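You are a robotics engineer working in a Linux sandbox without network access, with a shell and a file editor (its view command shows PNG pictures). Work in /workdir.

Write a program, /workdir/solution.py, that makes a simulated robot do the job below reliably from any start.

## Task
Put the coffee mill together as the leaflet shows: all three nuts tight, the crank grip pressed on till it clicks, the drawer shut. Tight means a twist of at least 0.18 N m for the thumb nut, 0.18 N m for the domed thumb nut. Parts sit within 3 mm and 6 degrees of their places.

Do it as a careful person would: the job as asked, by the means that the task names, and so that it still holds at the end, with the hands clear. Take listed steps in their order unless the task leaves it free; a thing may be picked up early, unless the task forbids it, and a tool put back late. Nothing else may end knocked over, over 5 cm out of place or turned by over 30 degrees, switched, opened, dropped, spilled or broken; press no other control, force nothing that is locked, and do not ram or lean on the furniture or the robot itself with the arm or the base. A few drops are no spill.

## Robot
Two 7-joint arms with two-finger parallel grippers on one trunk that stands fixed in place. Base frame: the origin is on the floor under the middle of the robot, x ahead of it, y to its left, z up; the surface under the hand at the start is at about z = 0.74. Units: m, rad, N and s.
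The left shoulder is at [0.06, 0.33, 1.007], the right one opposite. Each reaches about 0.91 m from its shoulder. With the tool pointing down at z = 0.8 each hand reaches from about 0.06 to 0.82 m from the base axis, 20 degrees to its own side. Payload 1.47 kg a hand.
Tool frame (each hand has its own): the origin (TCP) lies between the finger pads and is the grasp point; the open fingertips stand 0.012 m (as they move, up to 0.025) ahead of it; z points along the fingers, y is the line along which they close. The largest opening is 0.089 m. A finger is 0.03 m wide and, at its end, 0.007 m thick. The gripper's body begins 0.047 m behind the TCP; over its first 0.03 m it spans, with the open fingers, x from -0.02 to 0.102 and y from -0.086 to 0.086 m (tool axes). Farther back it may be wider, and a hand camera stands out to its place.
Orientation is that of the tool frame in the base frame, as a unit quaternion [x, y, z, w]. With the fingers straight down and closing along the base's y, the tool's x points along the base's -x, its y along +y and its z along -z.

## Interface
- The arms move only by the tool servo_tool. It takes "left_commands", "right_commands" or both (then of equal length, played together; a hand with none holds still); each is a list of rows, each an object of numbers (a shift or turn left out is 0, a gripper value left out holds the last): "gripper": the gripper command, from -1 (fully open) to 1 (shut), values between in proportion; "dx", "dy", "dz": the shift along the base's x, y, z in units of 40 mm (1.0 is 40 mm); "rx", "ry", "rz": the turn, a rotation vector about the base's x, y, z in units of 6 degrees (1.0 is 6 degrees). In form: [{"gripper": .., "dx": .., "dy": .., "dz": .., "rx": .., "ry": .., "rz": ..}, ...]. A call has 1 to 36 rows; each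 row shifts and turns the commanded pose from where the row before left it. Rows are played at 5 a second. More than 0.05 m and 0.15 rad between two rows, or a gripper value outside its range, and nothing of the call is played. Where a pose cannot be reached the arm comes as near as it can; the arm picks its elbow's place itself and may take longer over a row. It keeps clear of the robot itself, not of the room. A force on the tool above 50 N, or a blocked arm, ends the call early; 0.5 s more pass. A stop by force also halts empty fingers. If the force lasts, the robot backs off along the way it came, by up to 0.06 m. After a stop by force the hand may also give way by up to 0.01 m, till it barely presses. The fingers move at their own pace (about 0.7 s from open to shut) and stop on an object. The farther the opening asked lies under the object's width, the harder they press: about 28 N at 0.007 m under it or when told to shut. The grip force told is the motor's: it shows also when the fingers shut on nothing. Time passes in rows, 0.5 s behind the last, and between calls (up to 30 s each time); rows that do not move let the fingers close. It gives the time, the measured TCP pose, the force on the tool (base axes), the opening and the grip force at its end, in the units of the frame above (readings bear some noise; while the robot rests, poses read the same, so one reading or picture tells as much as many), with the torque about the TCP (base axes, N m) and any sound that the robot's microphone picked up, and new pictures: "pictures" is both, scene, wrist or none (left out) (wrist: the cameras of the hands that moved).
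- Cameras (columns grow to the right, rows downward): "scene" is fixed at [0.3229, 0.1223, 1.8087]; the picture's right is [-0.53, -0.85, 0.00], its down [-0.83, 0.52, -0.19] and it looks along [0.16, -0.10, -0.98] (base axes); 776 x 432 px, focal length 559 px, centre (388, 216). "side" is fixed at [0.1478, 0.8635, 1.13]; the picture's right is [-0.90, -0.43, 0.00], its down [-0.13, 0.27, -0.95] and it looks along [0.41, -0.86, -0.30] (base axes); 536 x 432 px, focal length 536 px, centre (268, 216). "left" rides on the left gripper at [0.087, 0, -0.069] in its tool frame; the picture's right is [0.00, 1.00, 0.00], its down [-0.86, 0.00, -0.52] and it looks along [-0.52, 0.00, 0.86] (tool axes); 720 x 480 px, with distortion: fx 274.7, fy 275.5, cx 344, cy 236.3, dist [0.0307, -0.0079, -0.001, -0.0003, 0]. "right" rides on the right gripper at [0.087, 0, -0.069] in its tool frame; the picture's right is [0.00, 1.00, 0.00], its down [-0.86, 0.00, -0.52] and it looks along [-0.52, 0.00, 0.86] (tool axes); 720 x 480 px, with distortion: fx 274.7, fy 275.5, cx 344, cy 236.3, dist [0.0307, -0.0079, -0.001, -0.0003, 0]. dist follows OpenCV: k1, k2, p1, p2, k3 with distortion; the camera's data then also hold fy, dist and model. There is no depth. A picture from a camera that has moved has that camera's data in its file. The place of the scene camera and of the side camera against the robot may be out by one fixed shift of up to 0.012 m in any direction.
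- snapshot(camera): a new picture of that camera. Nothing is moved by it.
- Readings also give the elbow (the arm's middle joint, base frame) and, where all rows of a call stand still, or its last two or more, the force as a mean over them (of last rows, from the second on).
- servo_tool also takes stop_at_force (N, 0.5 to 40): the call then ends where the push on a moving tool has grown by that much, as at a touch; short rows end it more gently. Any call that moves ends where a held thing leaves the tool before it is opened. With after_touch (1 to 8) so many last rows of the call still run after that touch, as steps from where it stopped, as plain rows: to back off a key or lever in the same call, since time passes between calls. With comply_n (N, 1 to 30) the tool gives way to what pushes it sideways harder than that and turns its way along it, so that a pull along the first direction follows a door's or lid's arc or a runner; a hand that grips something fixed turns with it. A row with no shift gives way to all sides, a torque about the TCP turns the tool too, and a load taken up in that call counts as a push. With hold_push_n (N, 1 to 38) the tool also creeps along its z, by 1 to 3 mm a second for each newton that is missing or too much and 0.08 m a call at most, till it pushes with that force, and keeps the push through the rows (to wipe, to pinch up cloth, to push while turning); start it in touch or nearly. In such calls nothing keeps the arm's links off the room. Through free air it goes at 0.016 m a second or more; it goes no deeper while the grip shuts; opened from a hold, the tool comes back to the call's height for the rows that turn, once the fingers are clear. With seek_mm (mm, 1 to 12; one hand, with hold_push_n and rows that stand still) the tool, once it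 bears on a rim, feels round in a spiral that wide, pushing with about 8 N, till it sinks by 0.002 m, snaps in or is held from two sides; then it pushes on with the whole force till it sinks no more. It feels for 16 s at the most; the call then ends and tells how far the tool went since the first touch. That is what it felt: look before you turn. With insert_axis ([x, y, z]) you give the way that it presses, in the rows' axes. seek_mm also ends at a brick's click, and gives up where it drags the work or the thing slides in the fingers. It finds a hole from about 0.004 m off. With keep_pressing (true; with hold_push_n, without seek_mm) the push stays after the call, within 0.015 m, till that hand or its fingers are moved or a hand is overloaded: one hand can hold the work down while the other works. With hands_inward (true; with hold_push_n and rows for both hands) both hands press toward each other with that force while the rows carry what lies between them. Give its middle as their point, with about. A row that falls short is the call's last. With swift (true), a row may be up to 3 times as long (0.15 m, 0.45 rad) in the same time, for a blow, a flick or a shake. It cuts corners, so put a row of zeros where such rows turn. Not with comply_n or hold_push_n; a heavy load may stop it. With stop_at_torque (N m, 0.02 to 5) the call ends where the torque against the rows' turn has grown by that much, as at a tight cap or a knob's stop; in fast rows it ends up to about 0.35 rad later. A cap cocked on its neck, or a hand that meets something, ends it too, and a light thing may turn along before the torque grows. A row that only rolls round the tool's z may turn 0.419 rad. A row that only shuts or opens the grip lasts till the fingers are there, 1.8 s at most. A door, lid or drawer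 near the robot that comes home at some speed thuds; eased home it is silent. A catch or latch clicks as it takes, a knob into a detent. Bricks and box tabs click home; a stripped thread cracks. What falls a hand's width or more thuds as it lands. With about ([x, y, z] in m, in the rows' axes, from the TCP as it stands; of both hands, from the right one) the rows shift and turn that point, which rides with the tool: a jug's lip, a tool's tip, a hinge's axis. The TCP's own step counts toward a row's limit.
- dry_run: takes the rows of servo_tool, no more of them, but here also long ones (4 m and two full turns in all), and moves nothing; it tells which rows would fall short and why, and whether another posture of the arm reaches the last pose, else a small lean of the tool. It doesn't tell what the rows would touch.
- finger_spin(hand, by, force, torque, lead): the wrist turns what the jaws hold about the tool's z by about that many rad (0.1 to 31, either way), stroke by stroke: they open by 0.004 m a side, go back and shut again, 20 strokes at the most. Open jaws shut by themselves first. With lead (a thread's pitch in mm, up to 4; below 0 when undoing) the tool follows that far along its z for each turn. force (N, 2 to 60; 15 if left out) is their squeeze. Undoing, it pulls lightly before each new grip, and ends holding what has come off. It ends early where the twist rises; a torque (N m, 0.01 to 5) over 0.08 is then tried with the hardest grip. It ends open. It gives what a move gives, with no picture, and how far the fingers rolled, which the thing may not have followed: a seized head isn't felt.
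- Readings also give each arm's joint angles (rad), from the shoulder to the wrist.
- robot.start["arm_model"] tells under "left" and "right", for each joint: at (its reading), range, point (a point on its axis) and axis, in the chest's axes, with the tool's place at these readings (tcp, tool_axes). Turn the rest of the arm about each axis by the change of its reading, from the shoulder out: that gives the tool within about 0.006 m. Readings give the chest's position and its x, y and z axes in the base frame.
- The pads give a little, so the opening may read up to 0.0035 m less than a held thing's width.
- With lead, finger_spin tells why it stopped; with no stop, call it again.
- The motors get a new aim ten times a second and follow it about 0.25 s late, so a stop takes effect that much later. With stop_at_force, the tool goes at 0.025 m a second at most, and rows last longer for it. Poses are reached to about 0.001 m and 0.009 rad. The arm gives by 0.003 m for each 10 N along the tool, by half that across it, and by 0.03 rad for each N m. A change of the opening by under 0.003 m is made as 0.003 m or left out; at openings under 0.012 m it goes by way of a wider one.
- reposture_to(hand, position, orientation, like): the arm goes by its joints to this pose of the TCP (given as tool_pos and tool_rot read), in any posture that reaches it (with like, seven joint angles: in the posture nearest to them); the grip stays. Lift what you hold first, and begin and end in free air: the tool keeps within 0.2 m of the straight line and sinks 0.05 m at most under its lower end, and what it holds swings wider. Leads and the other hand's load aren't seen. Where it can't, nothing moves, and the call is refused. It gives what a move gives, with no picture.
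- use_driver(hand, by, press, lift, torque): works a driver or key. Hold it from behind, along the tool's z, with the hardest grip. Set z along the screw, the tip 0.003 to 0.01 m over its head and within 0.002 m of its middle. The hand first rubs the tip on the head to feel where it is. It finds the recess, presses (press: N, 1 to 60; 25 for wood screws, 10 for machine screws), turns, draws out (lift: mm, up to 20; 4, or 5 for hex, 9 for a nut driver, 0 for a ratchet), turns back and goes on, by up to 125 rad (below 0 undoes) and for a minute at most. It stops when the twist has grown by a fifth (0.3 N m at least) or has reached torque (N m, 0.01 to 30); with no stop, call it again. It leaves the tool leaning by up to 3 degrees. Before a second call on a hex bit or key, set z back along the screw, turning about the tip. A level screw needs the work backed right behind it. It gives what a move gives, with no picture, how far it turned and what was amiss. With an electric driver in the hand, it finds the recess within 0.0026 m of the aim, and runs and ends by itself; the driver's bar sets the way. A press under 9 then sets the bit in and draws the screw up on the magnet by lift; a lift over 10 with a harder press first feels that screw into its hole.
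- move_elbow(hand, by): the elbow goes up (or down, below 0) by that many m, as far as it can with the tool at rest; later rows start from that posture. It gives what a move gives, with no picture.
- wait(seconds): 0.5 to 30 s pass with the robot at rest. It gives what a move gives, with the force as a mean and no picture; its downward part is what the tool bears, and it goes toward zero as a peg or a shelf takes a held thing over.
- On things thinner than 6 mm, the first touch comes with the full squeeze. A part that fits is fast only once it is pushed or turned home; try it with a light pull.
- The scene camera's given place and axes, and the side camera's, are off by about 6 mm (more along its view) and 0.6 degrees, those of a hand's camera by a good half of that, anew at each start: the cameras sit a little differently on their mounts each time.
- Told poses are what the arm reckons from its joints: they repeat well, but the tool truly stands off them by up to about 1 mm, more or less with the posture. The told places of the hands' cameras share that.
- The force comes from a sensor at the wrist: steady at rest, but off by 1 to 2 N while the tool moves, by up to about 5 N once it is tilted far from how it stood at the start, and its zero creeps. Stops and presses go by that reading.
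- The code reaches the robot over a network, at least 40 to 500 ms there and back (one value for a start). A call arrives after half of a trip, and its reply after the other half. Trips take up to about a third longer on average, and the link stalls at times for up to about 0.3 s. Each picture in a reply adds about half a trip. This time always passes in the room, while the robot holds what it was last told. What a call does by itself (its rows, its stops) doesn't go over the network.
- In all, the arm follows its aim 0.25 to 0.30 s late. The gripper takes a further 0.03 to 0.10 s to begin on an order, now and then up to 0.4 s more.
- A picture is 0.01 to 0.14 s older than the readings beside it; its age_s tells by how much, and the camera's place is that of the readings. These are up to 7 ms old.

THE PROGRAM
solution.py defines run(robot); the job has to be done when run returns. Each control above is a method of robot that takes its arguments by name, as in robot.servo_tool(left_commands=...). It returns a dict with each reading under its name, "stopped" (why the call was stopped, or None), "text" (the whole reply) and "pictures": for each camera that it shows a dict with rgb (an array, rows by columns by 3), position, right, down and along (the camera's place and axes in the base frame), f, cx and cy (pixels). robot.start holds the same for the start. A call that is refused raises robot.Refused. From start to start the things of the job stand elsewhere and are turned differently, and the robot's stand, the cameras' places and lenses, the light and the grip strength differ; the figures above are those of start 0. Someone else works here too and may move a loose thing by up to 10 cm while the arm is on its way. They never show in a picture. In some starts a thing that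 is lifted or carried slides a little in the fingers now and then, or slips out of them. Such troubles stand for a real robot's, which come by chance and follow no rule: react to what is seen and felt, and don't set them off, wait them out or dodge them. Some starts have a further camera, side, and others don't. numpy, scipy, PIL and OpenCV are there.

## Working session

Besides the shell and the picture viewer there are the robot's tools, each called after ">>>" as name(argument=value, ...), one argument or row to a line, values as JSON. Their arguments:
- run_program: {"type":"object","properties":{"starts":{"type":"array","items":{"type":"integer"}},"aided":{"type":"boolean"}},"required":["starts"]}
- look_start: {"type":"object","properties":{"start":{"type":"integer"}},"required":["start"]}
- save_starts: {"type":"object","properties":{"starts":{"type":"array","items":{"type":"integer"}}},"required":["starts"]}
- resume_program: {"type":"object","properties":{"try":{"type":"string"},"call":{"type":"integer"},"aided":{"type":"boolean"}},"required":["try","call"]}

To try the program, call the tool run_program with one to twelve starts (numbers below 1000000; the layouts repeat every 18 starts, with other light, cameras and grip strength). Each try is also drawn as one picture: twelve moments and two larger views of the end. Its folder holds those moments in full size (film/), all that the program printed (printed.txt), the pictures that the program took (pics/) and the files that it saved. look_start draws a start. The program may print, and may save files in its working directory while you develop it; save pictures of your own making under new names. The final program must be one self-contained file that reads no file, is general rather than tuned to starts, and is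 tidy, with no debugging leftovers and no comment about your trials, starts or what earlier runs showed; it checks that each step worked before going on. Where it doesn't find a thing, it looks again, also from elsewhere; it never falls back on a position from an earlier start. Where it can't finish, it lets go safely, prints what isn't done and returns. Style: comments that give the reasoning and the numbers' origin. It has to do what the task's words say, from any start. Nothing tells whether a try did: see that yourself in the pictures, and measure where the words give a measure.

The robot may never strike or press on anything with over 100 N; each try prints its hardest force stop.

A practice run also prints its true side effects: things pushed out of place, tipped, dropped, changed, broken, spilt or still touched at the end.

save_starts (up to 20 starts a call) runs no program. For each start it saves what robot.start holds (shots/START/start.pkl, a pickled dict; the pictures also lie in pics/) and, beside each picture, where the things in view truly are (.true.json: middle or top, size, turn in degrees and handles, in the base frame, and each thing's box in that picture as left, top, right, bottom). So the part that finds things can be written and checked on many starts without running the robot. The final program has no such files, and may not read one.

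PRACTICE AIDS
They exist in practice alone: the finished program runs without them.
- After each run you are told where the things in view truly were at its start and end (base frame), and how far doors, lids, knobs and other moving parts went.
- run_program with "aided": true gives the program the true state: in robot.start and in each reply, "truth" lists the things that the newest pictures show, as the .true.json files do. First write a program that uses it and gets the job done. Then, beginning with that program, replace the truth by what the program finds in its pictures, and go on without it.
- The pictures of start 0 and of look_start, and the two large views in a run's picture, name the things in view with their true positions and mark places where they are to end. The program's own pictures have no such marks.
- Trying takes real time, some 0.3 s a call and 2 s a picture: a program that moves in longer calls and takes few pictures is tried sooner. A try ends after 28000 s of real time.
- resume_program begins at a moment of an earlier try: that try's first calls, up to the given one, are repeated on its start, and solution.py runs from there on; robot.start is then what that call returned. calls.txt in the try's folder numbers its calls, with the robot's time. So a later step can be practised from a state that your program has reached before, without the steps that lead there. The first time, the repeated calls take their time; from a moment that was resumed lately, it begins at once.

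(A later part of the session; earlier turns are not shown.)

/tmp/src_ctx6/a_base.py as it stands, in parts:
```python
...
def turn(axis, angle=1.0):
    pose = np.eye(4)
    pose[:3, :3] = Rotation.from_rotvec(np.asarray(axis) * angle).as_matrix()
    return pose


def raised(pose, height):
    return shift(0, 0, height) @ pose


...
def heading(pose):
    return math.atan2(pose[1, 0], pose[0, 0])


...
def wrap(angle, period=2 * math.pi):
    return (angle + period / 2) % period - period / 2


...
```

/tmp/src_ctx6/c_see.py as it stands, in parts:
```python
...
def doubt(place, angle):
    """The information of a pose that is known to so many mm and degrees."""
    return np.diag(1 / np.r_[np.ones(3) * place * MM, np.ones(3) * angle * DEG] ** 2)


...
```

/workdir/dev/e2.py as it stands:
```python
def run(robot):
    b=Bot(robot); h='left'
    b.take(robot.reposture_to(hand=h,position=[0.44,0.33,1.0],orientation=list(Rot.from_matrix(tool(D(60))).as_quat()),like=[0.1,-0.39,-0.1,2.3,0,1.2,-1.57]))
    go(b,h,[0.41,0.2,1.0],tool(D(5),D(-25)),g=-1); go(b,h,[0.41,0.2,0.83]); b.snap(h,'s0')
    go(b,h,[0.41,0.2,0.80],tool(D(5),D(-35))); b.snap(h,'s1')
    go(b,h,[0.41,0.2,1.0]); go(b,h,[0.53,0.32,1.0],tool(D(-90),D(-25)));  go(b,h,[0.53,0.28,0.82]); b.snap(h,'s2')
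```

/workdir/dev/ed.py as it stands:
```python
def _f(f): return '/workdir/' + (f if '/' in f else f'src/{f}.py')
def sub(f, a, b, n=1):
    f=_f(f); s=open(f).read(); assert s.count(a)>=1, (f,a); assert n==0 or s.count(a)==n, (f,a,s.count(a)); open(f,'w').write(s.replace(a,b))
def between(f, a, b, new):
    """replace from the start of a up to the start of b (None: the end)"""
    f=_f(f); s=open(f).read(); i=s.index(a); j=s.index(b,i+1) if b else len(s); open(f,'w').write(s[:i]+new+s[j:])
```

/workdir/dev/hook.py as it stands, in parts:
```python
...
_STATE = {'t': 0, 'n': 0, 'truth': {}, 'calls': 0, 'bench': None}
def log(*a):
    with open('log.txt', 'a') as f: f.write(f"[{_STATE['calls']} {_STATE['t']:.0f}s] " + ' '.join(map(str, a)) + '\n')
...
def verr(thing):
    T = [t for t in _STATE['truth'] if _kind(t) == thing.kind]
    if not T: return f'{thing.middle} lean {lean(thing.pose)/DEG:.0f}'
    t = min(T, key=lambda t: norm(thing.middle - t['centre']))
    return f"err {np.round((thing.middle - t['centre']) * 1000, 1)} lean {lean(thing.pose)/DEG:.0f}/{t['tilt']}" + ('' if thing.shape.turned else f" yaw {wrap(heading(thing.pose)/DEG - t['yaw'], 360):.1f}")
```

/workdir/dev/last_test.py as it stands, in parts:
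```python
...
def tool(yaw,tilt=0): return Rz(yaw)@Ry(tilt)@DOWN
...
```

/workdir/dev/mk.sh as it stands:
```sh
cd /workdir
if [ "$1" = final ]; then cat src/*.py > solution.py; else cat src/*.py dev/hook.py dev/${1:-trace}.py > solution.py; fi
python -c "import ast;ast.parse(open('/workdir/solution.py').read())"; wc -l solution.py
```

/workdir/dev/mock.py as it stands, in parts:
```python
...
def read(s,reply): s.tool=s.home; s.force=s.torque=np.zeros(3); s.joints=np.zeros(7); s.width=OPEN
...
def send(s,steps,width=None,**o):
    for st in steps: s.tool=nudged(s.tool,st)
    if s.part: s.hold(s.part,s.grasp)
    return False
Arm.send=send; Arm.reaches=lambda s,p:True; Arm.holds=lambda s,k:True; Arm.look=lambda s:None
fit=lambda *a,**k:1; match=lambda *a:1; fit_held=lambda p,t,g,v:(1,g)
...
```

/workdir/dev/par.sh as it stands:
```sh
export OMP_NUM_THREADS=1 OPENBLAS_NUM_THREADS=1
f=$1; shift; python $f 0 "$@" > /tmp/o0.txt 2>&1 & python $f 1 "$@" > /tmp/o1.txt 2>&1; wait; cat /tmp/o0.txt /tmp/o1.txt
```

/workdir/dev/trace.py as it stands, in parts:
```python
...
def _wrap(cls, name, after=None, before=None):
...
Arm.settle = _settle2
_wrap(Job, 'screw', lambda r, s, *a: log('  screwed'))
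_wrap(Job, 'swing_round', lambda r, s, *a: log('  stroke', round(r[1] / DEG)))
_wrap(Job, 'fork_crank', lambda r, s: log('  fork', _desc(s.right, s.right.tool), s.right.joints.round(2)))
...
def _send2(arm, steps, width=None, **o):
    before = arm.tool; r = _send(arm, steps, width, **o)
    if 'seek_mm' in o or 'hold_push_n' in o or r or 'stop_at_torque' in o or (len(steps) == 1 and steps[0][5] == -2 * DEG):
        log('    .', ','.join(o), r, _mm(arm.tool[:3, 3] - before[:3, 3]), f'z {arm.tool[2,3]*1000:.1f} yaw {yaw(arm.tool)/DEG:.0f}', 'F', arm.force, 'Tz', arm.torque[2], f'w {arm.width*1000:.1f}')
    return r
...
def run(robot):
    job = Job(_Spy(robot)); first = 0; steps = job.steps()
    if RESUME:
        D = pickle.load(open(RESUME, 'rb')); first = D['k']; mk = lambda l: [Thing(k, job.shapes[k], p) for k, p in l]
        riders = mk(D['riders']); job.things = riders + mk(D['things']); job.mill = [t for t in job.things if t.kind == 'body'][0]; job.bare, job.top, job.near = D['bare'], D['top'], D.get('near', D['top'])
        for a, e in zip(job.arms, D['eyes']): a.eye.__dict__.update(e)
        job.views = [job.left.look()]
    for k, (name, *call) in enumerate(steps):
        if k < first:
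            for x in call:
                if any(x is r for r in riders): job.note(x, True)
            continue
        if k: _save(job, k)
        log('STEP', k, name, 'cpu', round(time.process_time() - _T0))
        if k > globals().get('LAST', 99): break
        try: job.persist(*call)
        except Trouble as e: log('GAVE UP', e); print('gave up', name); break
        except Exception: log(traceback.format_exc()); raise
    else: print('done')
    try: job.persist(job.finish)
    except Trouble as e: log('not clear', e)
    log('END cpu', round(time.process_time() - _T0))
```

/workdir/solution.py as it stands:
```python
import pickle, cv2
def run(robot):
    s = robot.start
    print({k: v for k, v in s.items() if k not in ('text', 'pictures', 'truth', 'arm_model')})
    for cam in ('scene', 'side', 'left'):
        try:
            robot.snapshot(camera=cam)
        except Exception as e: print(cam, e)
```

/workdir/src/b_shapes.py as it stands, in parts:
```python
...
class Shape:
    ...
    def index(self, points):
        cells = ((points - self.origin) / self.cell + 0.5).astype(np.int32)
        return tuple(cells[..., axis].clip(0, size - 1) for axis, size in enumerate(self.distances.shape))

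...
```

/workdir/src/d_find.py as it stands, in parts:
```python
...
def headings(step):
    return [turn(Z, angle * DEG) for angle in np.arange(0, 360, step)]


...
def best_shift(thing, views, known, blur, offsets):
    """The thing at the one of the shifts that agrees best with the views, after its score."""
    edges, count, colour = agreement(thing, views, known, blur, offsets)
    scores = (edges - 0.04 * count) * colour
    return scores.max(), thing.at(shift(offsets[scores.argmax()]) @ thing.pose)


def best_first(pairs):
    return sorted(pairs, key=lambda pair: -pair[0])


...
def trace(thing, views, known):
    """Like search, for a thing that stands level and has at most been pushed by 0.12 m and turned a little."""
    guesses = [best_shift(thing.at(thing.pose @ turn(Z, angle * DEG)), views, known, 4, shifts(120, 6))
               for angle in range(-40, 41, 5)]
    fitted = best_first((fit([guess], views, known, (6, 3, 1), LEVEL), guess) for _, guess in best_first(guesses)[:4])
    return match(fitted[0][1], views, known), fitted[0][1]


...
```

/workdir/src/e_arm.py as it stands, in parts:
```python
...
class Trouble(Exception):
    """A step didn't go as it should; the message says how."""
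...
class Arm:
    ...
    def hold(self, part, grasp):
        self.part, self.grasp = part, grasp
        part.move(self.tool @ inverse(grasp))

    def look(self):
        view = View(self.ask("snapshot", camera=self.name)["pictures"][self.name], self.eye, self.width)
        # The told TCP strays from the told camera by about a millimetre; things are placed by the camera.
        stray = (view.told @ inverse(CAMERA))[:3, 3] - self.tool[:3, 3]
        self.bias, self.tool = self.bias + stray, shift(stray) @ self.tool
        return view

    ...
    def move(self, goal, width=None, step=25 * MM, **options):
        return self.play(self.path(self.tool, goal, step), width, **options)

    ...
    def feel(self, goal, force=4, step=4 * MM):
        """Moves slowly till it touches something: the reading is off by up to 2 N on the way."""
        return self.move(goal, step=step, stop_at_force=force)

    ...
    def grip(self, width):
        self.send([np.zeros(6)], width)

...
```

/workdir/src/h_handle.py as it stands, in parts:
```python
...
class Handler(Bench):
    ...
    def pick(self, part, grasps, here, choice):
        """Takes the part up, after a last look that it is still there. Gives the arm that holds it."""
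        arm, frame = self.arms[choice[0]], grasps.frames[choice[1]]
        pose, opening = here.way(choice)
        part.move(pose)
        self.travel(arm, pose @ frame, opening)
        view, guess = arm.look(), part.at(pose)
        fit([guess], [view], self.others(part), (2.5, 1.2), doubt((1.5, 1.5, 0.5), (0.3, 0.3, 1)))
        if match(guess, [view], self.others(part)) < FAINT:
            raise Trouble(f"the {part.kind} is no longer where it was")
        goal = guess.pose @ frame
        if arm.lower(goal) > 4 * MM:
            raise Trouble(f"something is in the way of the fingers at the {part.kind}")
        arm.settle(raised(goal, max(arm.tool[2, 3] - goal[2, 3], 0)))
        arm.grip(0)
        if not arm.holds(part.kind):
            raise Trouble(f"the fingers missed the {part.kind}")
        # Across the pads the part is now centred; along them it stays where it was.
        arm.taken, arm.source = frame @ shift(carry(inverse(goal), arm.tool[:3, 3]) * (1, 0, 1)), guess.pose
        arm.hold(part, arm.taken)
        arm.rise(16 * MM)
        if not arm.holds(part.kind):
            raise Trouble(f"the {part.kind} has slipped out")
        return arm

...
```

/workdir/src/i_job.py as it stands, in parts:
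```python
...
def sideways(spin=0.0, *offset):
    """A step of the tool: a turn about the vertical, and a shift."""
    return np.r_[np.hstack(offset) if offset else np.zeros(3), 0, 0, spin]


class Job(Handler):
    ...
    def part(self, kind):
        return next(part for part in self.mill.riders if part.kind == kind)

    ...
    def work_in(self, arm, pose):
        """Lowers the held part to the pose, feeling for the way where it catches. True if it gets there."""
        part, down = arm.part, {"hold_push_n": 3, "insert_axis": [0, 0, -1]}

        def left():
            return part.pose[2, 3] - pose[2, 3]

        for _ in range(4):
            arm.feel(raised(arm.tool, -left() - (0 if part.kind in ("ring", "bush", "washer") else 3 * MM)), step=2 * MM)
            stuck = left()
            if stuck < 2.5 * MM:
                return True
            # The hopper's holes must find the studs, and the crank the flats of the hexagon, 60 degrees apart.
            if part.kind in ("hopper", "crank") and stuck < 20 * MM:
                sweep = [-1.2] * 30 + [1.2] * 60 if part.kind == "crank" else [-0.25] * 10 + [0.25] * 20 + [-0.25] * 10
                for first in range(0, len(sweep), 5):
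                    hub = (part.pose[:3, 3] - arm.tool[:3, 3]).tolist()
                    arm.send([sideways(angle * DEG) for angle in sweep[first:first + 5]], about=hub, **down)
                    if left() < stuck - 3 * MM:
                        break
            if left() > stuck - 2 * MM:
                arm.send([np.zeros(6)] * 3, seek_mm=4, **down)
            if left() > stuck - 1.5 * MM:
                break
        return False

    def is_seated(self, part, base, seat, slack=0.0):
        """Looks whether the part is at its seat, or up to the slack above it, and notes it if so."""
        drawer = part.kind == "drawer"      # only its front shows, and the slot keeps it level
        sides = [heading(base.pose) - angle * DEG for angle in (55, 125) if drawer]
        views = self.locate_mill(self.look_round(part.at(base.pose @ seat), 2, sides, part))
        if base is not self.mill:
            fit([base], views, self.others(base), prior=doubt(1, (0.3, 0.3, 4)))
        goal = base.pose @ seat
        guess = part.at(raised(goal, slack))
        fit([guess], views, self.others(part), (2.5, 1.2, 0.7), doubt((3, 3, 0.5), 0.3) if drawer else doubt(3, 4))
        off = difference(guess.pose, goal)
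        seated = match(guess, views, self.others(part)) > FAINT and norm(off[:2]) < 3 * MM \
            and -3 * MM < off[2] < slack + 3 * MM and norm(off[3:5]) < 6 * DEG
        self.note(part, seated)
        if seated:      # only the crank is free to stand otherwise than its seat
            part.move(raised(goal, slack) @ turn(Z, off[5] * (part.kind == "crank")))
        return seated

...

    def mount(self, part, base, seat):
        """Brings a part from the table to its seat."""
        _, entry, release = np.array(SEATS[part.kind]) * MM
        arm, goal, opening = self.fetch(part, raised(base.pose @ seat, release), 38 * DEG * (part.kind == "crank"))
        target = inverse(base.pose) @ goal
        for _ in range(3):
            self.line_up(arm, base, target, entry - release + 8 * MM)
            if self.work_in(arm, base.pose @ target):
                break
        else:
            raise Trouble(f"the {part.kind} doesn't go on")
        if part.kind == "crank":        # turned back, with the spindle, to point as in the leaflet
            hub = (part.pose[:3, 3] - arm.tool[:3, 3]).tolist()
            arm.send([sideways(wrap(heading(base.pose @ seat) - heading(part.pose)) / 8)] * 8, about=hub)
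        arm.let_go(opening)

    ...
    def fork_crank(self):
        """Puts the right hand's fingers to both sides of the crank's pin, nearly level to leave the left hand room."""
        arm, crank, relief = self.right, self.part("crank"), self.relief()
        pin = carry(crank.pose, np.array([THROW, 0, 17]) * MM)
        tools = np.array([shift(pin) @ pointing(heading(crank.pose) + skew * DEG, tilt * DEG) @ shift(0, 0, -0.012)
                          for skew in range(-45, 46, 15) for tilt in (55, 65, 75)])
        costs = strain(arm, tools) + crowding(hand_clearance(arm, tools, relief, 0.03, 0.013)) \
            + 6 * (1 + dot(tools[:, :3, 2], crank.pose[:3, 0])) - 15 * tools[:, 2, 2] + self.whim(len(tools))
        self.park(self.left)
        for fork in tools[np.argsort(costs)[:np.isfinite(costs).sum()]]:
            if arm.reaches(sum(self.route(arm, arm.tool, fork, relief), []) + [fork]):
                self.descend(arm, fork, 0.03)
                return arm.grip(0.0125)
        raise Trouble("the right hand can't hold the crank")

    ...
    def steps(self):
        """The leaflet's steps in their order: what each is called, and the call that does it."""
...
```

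```bash
cd /workdir; cat > /tmp/e.py <<'E'
exec(open('/workdir/dev/ed.py').read())
sub('i_job','''        if base is not self.mill:
            fit([base], views, self.others(base), prior=doubt(1, (0.3, 0.3, 4)))
''','''        if part.kind in ("dome", "grip"):
            self.follow_crank(views)
''')
sub('i_job','''    def is_seated(self''','''    def follow_crank(self, views):
        """Finds where the crank points by now: it turns freely with the spindle."""
        crank = self.part("crank")
        others = self.others(crank)
        _, turned = best_first(best_shift(crank.at(crank.pose @ around), views, others, 2, np.zeros((1, 3)))
                               for around in headings(4))[0]
        fitted = [(weight * max(fit([guess], views, others, prior=doubt(1, (0.3, 0.3, 4))), 1), guess)
                  for weight, guess in ((1.5, crank.at(crank.pose)), (1, turned))]
        crank.move(best_first(fitted)[0][1].pose)

    def is_seated(self''')
sub('i_job','''            hub = (part.pose[:3, 3] - arm.tool[:3, 3]).tolist()
            arm.send([sideways(wrap(heading(base.pose @ seat) - heading(part.pose)) / 8)] * 8, about=hub)
''','''            self.point_crank(arm, part)
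''')
sub('i_job','''        if part.kind == "crank":        # turned back, with the spindle, to point as in the leaflet
''','''        if part.kind == "crank":
''')
sub('i_job','''    def mount(self''','''    def point_crank(self, arm, crank, lead=0.0):
        """Turns the crank, and the spindle with it, to point as in the leaflet: to the right of the drawer."""
        pose, angle = crank.pose, wrap(heading(self.mill.pose) - heading(crank.pose))
        count = int(abs(angle) / (3 * DEG)) + 1
        arm.send([sideways((angle + lead) / count)] * count, about=(pose[:3, 3] - arm.tool[:3, 3]).tolist())
        crank.move(pose @ turn(Z, angle))

    def mount(self''')
sub('i_job','''                return arm.grip(0.0125)
''','''                arm.grip(0)
                if not 3 * MM < arm.width < 10 * MM:        # the pin is 6.6 mm thick
                    raise Trouble("the fingers missed the crank's pin")
                # The crank has to sink freely under the nut, so the pin gets 3 mm of play, which are 2 degrees.
                arm.grip(0.0125)
                return self.point_crank(arm, crank, 2 * DEG)
''')
sub('i_job','''            arm.feel(raised(arm.tool, -left() - (0 if part.kind in ("ring", "bush", "washer") else 3 * MM)), step=2 * MM)
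''','''            # What is set on its seat goes on till it touches, as it may have slid in the fingers.
            beyond = 0 if part.kind in ("ring", "bush", "washer") else 12 * MM
            arm.feel(raised(arm.tool, -left() - beyond), step=2 * MM)
''')
sub('dev/hook.py',"job.views = [job.left.look()]","job.views = [job.left.look()]; job.reserved = job.mill.pose")
sub('dev/hook.py',"""    if 'seek_mm' in o or 'hold_push_n' in o or r or 'stop_at_torque' in o or (len(steps) == 1 and steps[0][5] == -2 * DEG):
""","""    if len(steps) == 1 and steps[0][5] == -2 * DEG: _STATE.setdefault('tz', []).append(round(arm.torque[2] * 100))
    elif 'stop_at_torque' in o: _STATE.setdefault('tz', []).append('S' if r else 's')
    elif 'seek_mm' in o or 'hold_push_n' in o or r:
""")
sub('dev/hook.py',"log('  screwed')","log('  screwed', len(_STATE['tz']), ''.join(x if isinstance(x, str) else f' {x}' for x in _STATE.pop('tz'))[-110:])")
sub('dev/hook.py',"_wrap(Job, 'swing_round'","_wrap(Job, 'follow_crank', lambda r, s, v: log('  crank at', round(wrap(heading(s.part('crank').pose) - heading(s.mill.pose)) / DEG, 1), verr(s.part('crank'))))\n_wrap(Job, 'swing_round'")
sub('dev/mock.py',"Arm.send=send;","Job.follow_crank=lambda *a:None; Arm.send=send;")
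sub('dev/mock.py',"    if s.part: s.hold(s.part,s.grasp)\n    return False","    if s.part: s.hold(s.part,s.grasp)\n    s.width=0.006\n    return False")
E
python /tmp/e.py; time sh dev/par.sh dev/mock.py | cut -c1-900
```

```text
Traceback (most recent call last):
  File "/workdir/dev/mock.py", line 34, in <module>
    try: f(*a)
         ~^^^^
  File "/workdir/src/i_job.py", line 190, in install
    if not self.is_seated(part, base, seat, slack):
           ~~~~~~~~~~~~~~^^^^^^^^^^^^^^^^^^^^^^^^^
  File "/workdir/src/i_job.py", line 141, in is_seated
    self.follow_crank(views)
    ~~~~~~~~~~~~~~~~~^^^^^^^
  File "/workdir/src/i_job.py", line 129, in follow_crank
    _, turned = best_first(best_shift(crank.at(crank.pose @ around), views, others, 2, np.zeros((1, 3)))
                ~~~~~~~~~~^^^^^^^^^^^^^^^^^^^^^^^^^^^^^^^^^^^^^^^^^^^^^^^^^^^^^^^^^^^^^^^^^^^^^^^^^^^^^^
  File "/workdir/src/d_find.py", line 192, in best_first
    return sorted(pairs, key=lambda pair: -pair[0])
  File "/workdir/src/i_job.py", line 129, in <genexpr>
    _, turned = best_first(best_shift(crank.at(crank.pose @ around), views, others, 2, np.zeros((1, 3)))
                           ~~~~~~~~~~^^^^^^^^^^^^^^^^^^^^^^^^^^^^^^^^^^^^^^^^^^^^^^^^^^^^^^^^^^^^^^^^^^^
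  File "/workdir/src/d_find.py", line 186, in best_shift
    edges, count, colour = agreement(thing, views, known, blur, offsets)
                           ~~~~~~~~~^^^^^^^^^^^^^^^^^^^^^^^^^^^^^^^^^^^^
  File "/workdir/src/d_find.py", line 21, in agreement
    pixels = round(blur * view.scale(thing.middle)) or 0.7
                          ^^^^^^^^^^
AttributeError: 'NoneType' object has no attribute 'scale'
Traceback (most recent call last):
  File "/workdir/dev/mock.py", line 34, in <module>
    try: f(*a)
         ~^^^^
  File "/workdir/src/i_job.py", line 190, in install
    if not self.is_seated(part, base, seat, slack):
           ~~~~~~~~~~~~~~^^^^^^^^^^^^^^^^^^^^^^^^^
  File "/workdir/src/i_job.py", line 141, in is_seated
    self.follow_crank(views)
    ~~~~~~~~~~~~~~~~~^^^^^^^
  File "/workdir/src/i_job.py", line 129, in follow_crank
    _, turned = best_first(best_shift(crank.at(crank.pose @ around), views, others, 2, np.zeros((1, 3)))
                ~~~~~~~~~~^^^^^^^^^^^^^^^^^^^^^^^^^^^^^^^^^^^^^^^^^^^^^^^^^^^^^^^^^^^^^^^^^^^^^^^^^^^^^^
  File "/workdir/src/d_find.py", line 192, in best_first
    return sorted(pairs, key=lambda pair: -pair[0])
  File "/workdir/src/i_job.py", line 129, in <genexpr>
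    _, turned = best_first(best_shift(crank.at(crank.pose @ around), views, others, 2, np.zeros((1, 3)))
                           ~~~~~~~~~~^^^^^^^^^^^^^^^^^^^^^^^^^^^^^^^^^^^^^^^^^^^^^^^^^^^^^^^^^^^^^^^^^^^
  File "/workdir/src/d_find.py", line 186, in best_shift
    edges, count, colour = agreement(thing, views, known, blur, offsets)
                           ~~~~~~~~~^^^^^^^^^^^^^^^^^^^^^^^^^^^^^^^^^^^^
  File "/workdir/src/d_find.py", line 21, in agreement
    pixels = round(blur * view.scale(thing.middle)) or 0.7
                          ^^^^^^^^^^
AttributeError: 'NoneType' object has no attribute 'scale'Traceback (most recent call last):
  File "/tmp/e.py", line 46, in <module>
    sub('dev/hook.py',"job.views = [job.left.look()]","job.views = [job.left.look()]; job.reserved = job.mill.pose")
    ~~~^^^^^^^^^^^^^^^^^^^^^^^^^^^^^^^^^^^^^^^^^^^^^^^^^^^^^^^^^^^^^^^^^^^^^^^^^^^^^^^^^^^^^^^^^^^^^^^^^^^^^^^^^^^^^
  File "<string>", line 3, in sub
AssertionError: ('/workdir/dev/hook.py', 'job.views = [job.left.look()]')

real	0m21.707s
user	0m40.350s
sys	0m0.836s
```

```bash
cd /workdir; python - <<'E'
s=open('/tmp/e.py').read(); i=s.index("sub('dev/hook.py',\"job.views")
open('/tmp/e2.py','w').write("exec(open('/workdir/dev/ed.py').read())\n"+s[i:].replace('dev/hook.py','dev/trace.py'))
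E
python /tmp/e2.py; grep -c "so far" dev/hook.py;  time sh dev/par.sh dev/mock.py | sed 's/\[[lr] t0 s[-0-9]*>t0 s[-0-9]* [0-3]+[0-3]+[0-1]\]//g' | cut -c1-700
```

```text
1
0 28 s body put[0.48 0.11] spindle ring[l t14 s-127>t30 s29 1+3+2] hopper[r t1 s84>t0 s-45 0+1+0] nut[l t4 s34>t0 s-82 1+1+1] stroke75 nut[l t3 s23>t0 s51 1+1+1] stroke75 bush[l t1 s-75>t0 s-1 1+1+1] washer[l t3 s57>t0 s-1 4+1+3] crank[r t9 s-96>t0 s-45 1+1+0] dome[l t3 s-27>t0 s-1 1+1+0] stroke125 fork r t75 s-50 grip[r t1 s76>t0 s-6 0+1+0] drawer[l t1 s60>t0 s107 1+2+0] !!! put the drawer in: the slot's floor isn't under the drawer
2 33 s body put[ 0.41 -0.01] spindle ring[r t31 s114>t30 s12 2+3+2] hopper[r t1 s85>t0 s-48 0+1+0] nut[l t3 s55>t0 s-72 1+1+0] stroke75 nut[l t3 s7>t0 s61 1+1+1] stroke75 bush[l t5 s-5>t0 s-6 2+1+1] washer[r t1 s33>t0 s-3 3+1+3] crank[r t19 s-41>t15 s12 2+1+3] dome[r t68 s90>t15 s-98 6+1+7] put[0.43 0.18] dome[l t60 s-24>t30 s52 4+1+2] stroke120 fork r t75 s-71 grip[r t1 s-6>t0 s4 0+1+0] drawer[l t1 s2>t0 s122 1+2+0] !!! put the drawer in: the slot's floor isn't under the drawer
4 26 s body put[0.41 0.01] spindle ring[l t30 s-120>t30 s39 2+3+2] hopper nut[l t3 s-2>t0 s-72 1+1+1] stroke75 nut[l t1 s-6>t0 s60 1+1+1] stroke75 bush[l t4 s-49>t0 s-6 1+1+1] washer[r t29 s-22>t45 s-3 5+2+2] crank[r t4 s-39>t0 s-48 1+1+0] dome[r t1 s39>t0 s-3 1+1+1] stroke125 fork r t75 s-40 grip[r t1 s-6>t0 s4 1+1+0] drawer[l t1 s95>t0 s122 1+2+0] !!! put the drawer in: the slot's floor isn't under the drawer
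6 25 s body put[ 0.41 -0.15] spindle[l t41 s94>t60 s4 4+3+3] ring[l t35 s7>t45 s4 1+3+2] hopper nut[l t2 s15>t0 s-64 1+1+1] stroke75 nut[l t1 s-58>t0 s72 1+1+0] stroke75 bush[l t48 s-20>t45 s-114 7+6+4] washer[r t2 s-69>t0 s-3 1+1+3] crank[r t10 s-59>t15 s-3 1+1+2] dome[r t6 s5>t0 s-3 1+1+1] stroke120 fork r t75 s-55 grip[r t17 s-3>t15 s4 1+1+0] drawer[l t1 s122>t0 s136 2+3+0] !!! put the drawer in: the slot's floor isn't under the drawer
8 23 s body put[0.52 0.1 ] spindle[l t57 s7>t45 s62 3+2+4] ring[l t13 s-128>t30 s34 1+3+2] hopper[r t1 s83>t0 s-21 0+1+0] nut[l t1 s-30>t0 s-63 1+1+0] stroke75 nut[l t1 s81>t0 s71 1+1+0] stroke75 bush[l t6 s87>t0 s4 1+1+3] washer[l t3 s5>t0 s4 2+1+3] crank[r t1 s74>t0 s-21 1+1+0] dome[l t2 s-56>t0 s4 1+1+0] stroke120 fork r t75 s-7 grip[r t1 s4>t0 s6 1+1+0] drawer[l t1 s82>t0 s135 1+3+0] !!! put the drawer in: the slot's floor isn't under the drawer
10 30 s body put[0.44 0.03] spindle ring[l t19 s-122>t30 s39 1+3+2] hopper[r t1 s89>t0 s-43 0+1+0] nut[l t15 s110>t75 s-70 2+5+6] stroke75 nut[l t2 s-70>t0 s60 1+1+0] stroke75 bush[l t5 s-49>t0 s-6 1+1+3] washer[r t1 s-18>t0 s2 2+1+5] crank[r t13 s103>t0 s-43 2+1+1] dome[r t7 s78>t0 s2 1+1+1] stroke125 fork r t75 s-50 grip drawer[l t2 s-4>t0 s117 1+2+0] !!! put the drawer in: the slot's floor isn't under the drawer
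12 27 s body put[0.56 0.12] spindle[l t58 s-42>t45 s-69 5+2+4] ring[l t29 s-101>t30 s-71 1+3+2] hopper[r t14 s86>t15 s-16 1+1+0] nut[l t47 s7>t45 s-76 2+3+2] stroke75 nut[l t1 s-20>t0 s71 2+1+1] stroke75 bush[l t6 s41>t0 s4 2+1+1] washer[l t5 s60>t0 s4 2+1+5] crank[r t15 s123>t15 s-45 1+1+2] dome[l t4 s40>t0 s4 1+1+1] stroke120 fork r t75 s-1 grip[l t1 s40>t0 s-3 0+1+0] drawer[l t2 s-118>t0 s128 1+3+0] !!! put the drawer in: the slot's floor isn't under the drawer
16 26 s body put[ 0.41 -0.01] spindle ring[r t19 s132>t30 s12 1+3+2] hopper[r t1 s90>t0 s-48 0+1+0] nut[l t45 s114>t45 s-85 3+3+2] stroke75 nut[l t3 s25>t0 s61 1+1+0] stroke75 bush[l t3 s-8>t0 s-6 2+1+1] washer[r t4 s62>t0 s-3 3+1+3] crank[r t2 s-114>t0 s-48 1+1+0] dome[r t1 s-44>t0 s-3 1+1+0] stroke120 fork r t75 s-71 grip[r t43 s-12>t45 s61 3+2+2] drawer[l t2 s-66>t0 s117 1+2+0] !!! put the drawer in: the slot's floor isn't under the drawer
1 24 s body put[0.51 0.2 ] spindle ring[l t29 s87>t30 s14 1+3+2] hopper[r t14 s75>t15 s-37 1+1+0] nut[l t2 s-12>t0 s-82 1+1+0] stroke75 nut[l t3 s23>t0 s51 1+1+1] stroke75 bush[l t15 s-24>t30 s14 4+1+4] washer[l t14 s35>t15 s-1 1+1+3] crank[l t17 s-72>t15 s-1 2+1+2] dome[l t15 s32>t15 s-1 1+1+2] stroke120 fork r t75 s-25 grip[r t3 s15>t0 s3 1+1+0] drawer[l t1 s-149>t0 s110 2+2+0] !!! put the drawer in: the slot's floor isn't under the drawer
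3 31 s body put[0.5  0.12] spindle ring[l t28 s-83>t30 s29 1+3+2] hopper[r t1 s80>t0 s-42 0+1+0] nut[l t7 s3>t0 s-82 1+1+1] stroke75 nut[l t7 s1>t0 s51 1+1+1] stroke75 bush[l t7 s34>t0 s-1 2+1+1] washer[r t5 s-52>t0 s3 3+1+3] crank[r t2 s71>t0 s-42 1+1+0] dome[l t5 s-1>t0 s-1 1+1+1] stroke125 fork r t75 s-47 grip[r t1 s56>t0 s-3 0+1+0] drawer[l t45 s101>t45 s-22 3+8+4] put[ 0.44 -0.47] drawer !!! put the drawer in: the slot's floor isn't under the drawer
5 28 s body put[0.54 0.2 ] spindle ring[l t24 s-113>t30 s19 1+3+2] hopper[r t14 s78>t15 s-14 1+1+0] nut[l t1 s43>t0 s-63 1+1+0] stroke75 nut[l t16 s-10>t75 s-111 4+6+8] stroke75 bush[l t18 s-4>t15 s4 2+1+3] washer[l t1 s30>t0 s4 1+1+3] crank[l t1 s140>t0 s49 1+1+0] dome[l t9 s33>t0 s4 3+1+1] stroke120 fork r t75 s1 grip[l t1 s-55>t0 s-3 0+1+0] drawer[l t1 s135>t0 s128 2+2+0] !!! put the drawer in: the slot's floor isn't under the drawer
7 27 s body put[0.47 0.08] spindle ring[r t20 s122>t30 s68 1+3+2] hopper[r t1 s84>t0 s-37 0+1+0] nut[l t1 s6>t0 s-72 1+1+0] stroke75 nut[l t5 s31>t0 s60 1+1+1] stroke70 bush[l t5 s-76>t0 s-6 1+1+1] crank[r t12 s-13>t0 s13 1+1+0] put[ 0.39 -0.12] washer[r t1 s87>t0 s-7 1+1+3] crank dome[r t9 s81>t0 s-7 2+1+1] stroke125 fork r t75 s-57 grip drawer[l t2 s-54>t0 s122 1+2+0] !!! put the drawer in: the slot's floor isn't under the drawer
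9 30 s body put[0.51 0.19] spindle ring[l t22 s-110>t30 s14 1+3+2] hopper[l t15 s-43>t15 s29 1+1+0] nut[l t22 s-5>t30 s84 2+2+1] stroke75 nut[l t5 s-33>t0 s51 1+1+1] stroke70 bush[l t46 s-102>t45 s28 4+5+4] washer[l t2 s42>t0 s-1 1+1+5] crank dome[r t71 s114>t15 s12 8+1+7] put[ 0.51 -0.04] dome[r t60 s13>t30 s126 3+2+2] stroke120 fork r t65 s-26 grip[r t1 s21>t0 s2 0+1+0] drawer[l t1 s97>t0 s110 1+2+0] !!! put the drawer in: the slot's floor isn't under the drawer
11 23 s body put[0.5  0.16] spindle ring[l t30 s-67>t30 s14 1+3+2] hopper[r t1 s78>t0 s-40 0+1+0] nut[l t3 s-27>t0 s-82 1+1+1] stroke75 nut[l t5 s84>t0 s51 1+1+1] stroke80 bush[l t2 s31>t0 s-1 2+1+1] washer[l t1 s-65>t0 s-1 1+1+3] crank dome[l t8 s-39>t0 s-1 1+1+0] stroke125 fork r t75 s-44 grip[l t1 s-28>t0 s5 0+1+0] drawer[l t5 s128>t0 s107 2+2+0] !!! put the drawer in: the slot's floor isn't under the drawer
13 23 s body put[0.51 0.17] spindle ring[l t30 s-15>t30 s14 1+3+2] hopper[r t14 s75>t15 s-39 1+1+0] nut[l t18 s-12>t15 s-51 1+1+2] stroke75 nut[l t2 s-0>t0 s51 1+1+0] stroke80 bush[l t2 s18>t0 s-1 2+1+1] washer[l t1 s-77>t0 s-1 1+1+3] crank[l t11 s-95>t0 s29 1+1+1] dome[l t1 s24>t0 s-1 1+1+0] stroke120 fork r t75 s-27 grip[l t2 s-3>t0 s5 0+1+0] drawer[l t2 s-145>t0 s110 2+2+0] !!! put the drawer in: the slot's floor isn't under the drawer
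17 29 s body put[0.5  0.19] spindle ring[l t30 s-54>t30 s9 1+3+2] hopper[r t15 s73>t15 s-29 1+1+0] nut[l t3 s4>t0 s-72 1+1+1] stroke75 nut[l t4 s1>t0 s-90 1+1+4] put[0.4  0.01] nut[l t60 s91>t30 s58 5+1+2] stroke75 bush[l t6 s-7>t30 s25 2+2+3] washer[l t3 s16>t0 s-6 2+1+3] crank[l t2 s50>t0 s-51 2+1+3] dome[l t1 s-41>t0 s-6 1+1+0] stroke120 fork r t75 s-16 grip[l t1 s2>t0 s2 0+1+0] drawer[l t8 s150>t0 s116 2+2+0] !!! put the drawer in: the slot's floor isn't under the drawer
real	3m38.186s
user	7m4.795s
sys	0m6.899s
```

```bash
cd /workdir; sh dev/mk.sh; free -m | head -2; df -h /workdir | tail -1; du -sh runs; (while true; do free -m | sed -n 2p | awk '{print $3}'; sleep 20; done > /tmp/mem.txt 2>&1 &) ; sleep 1
```

```text
2130 solution.py
               total        used        free      shared  buff/cache   available
Mem:            3984         367        3396          13         462        3617
/dev/vda        252G  5.6G   76G   7% /
4.1G	runs
```

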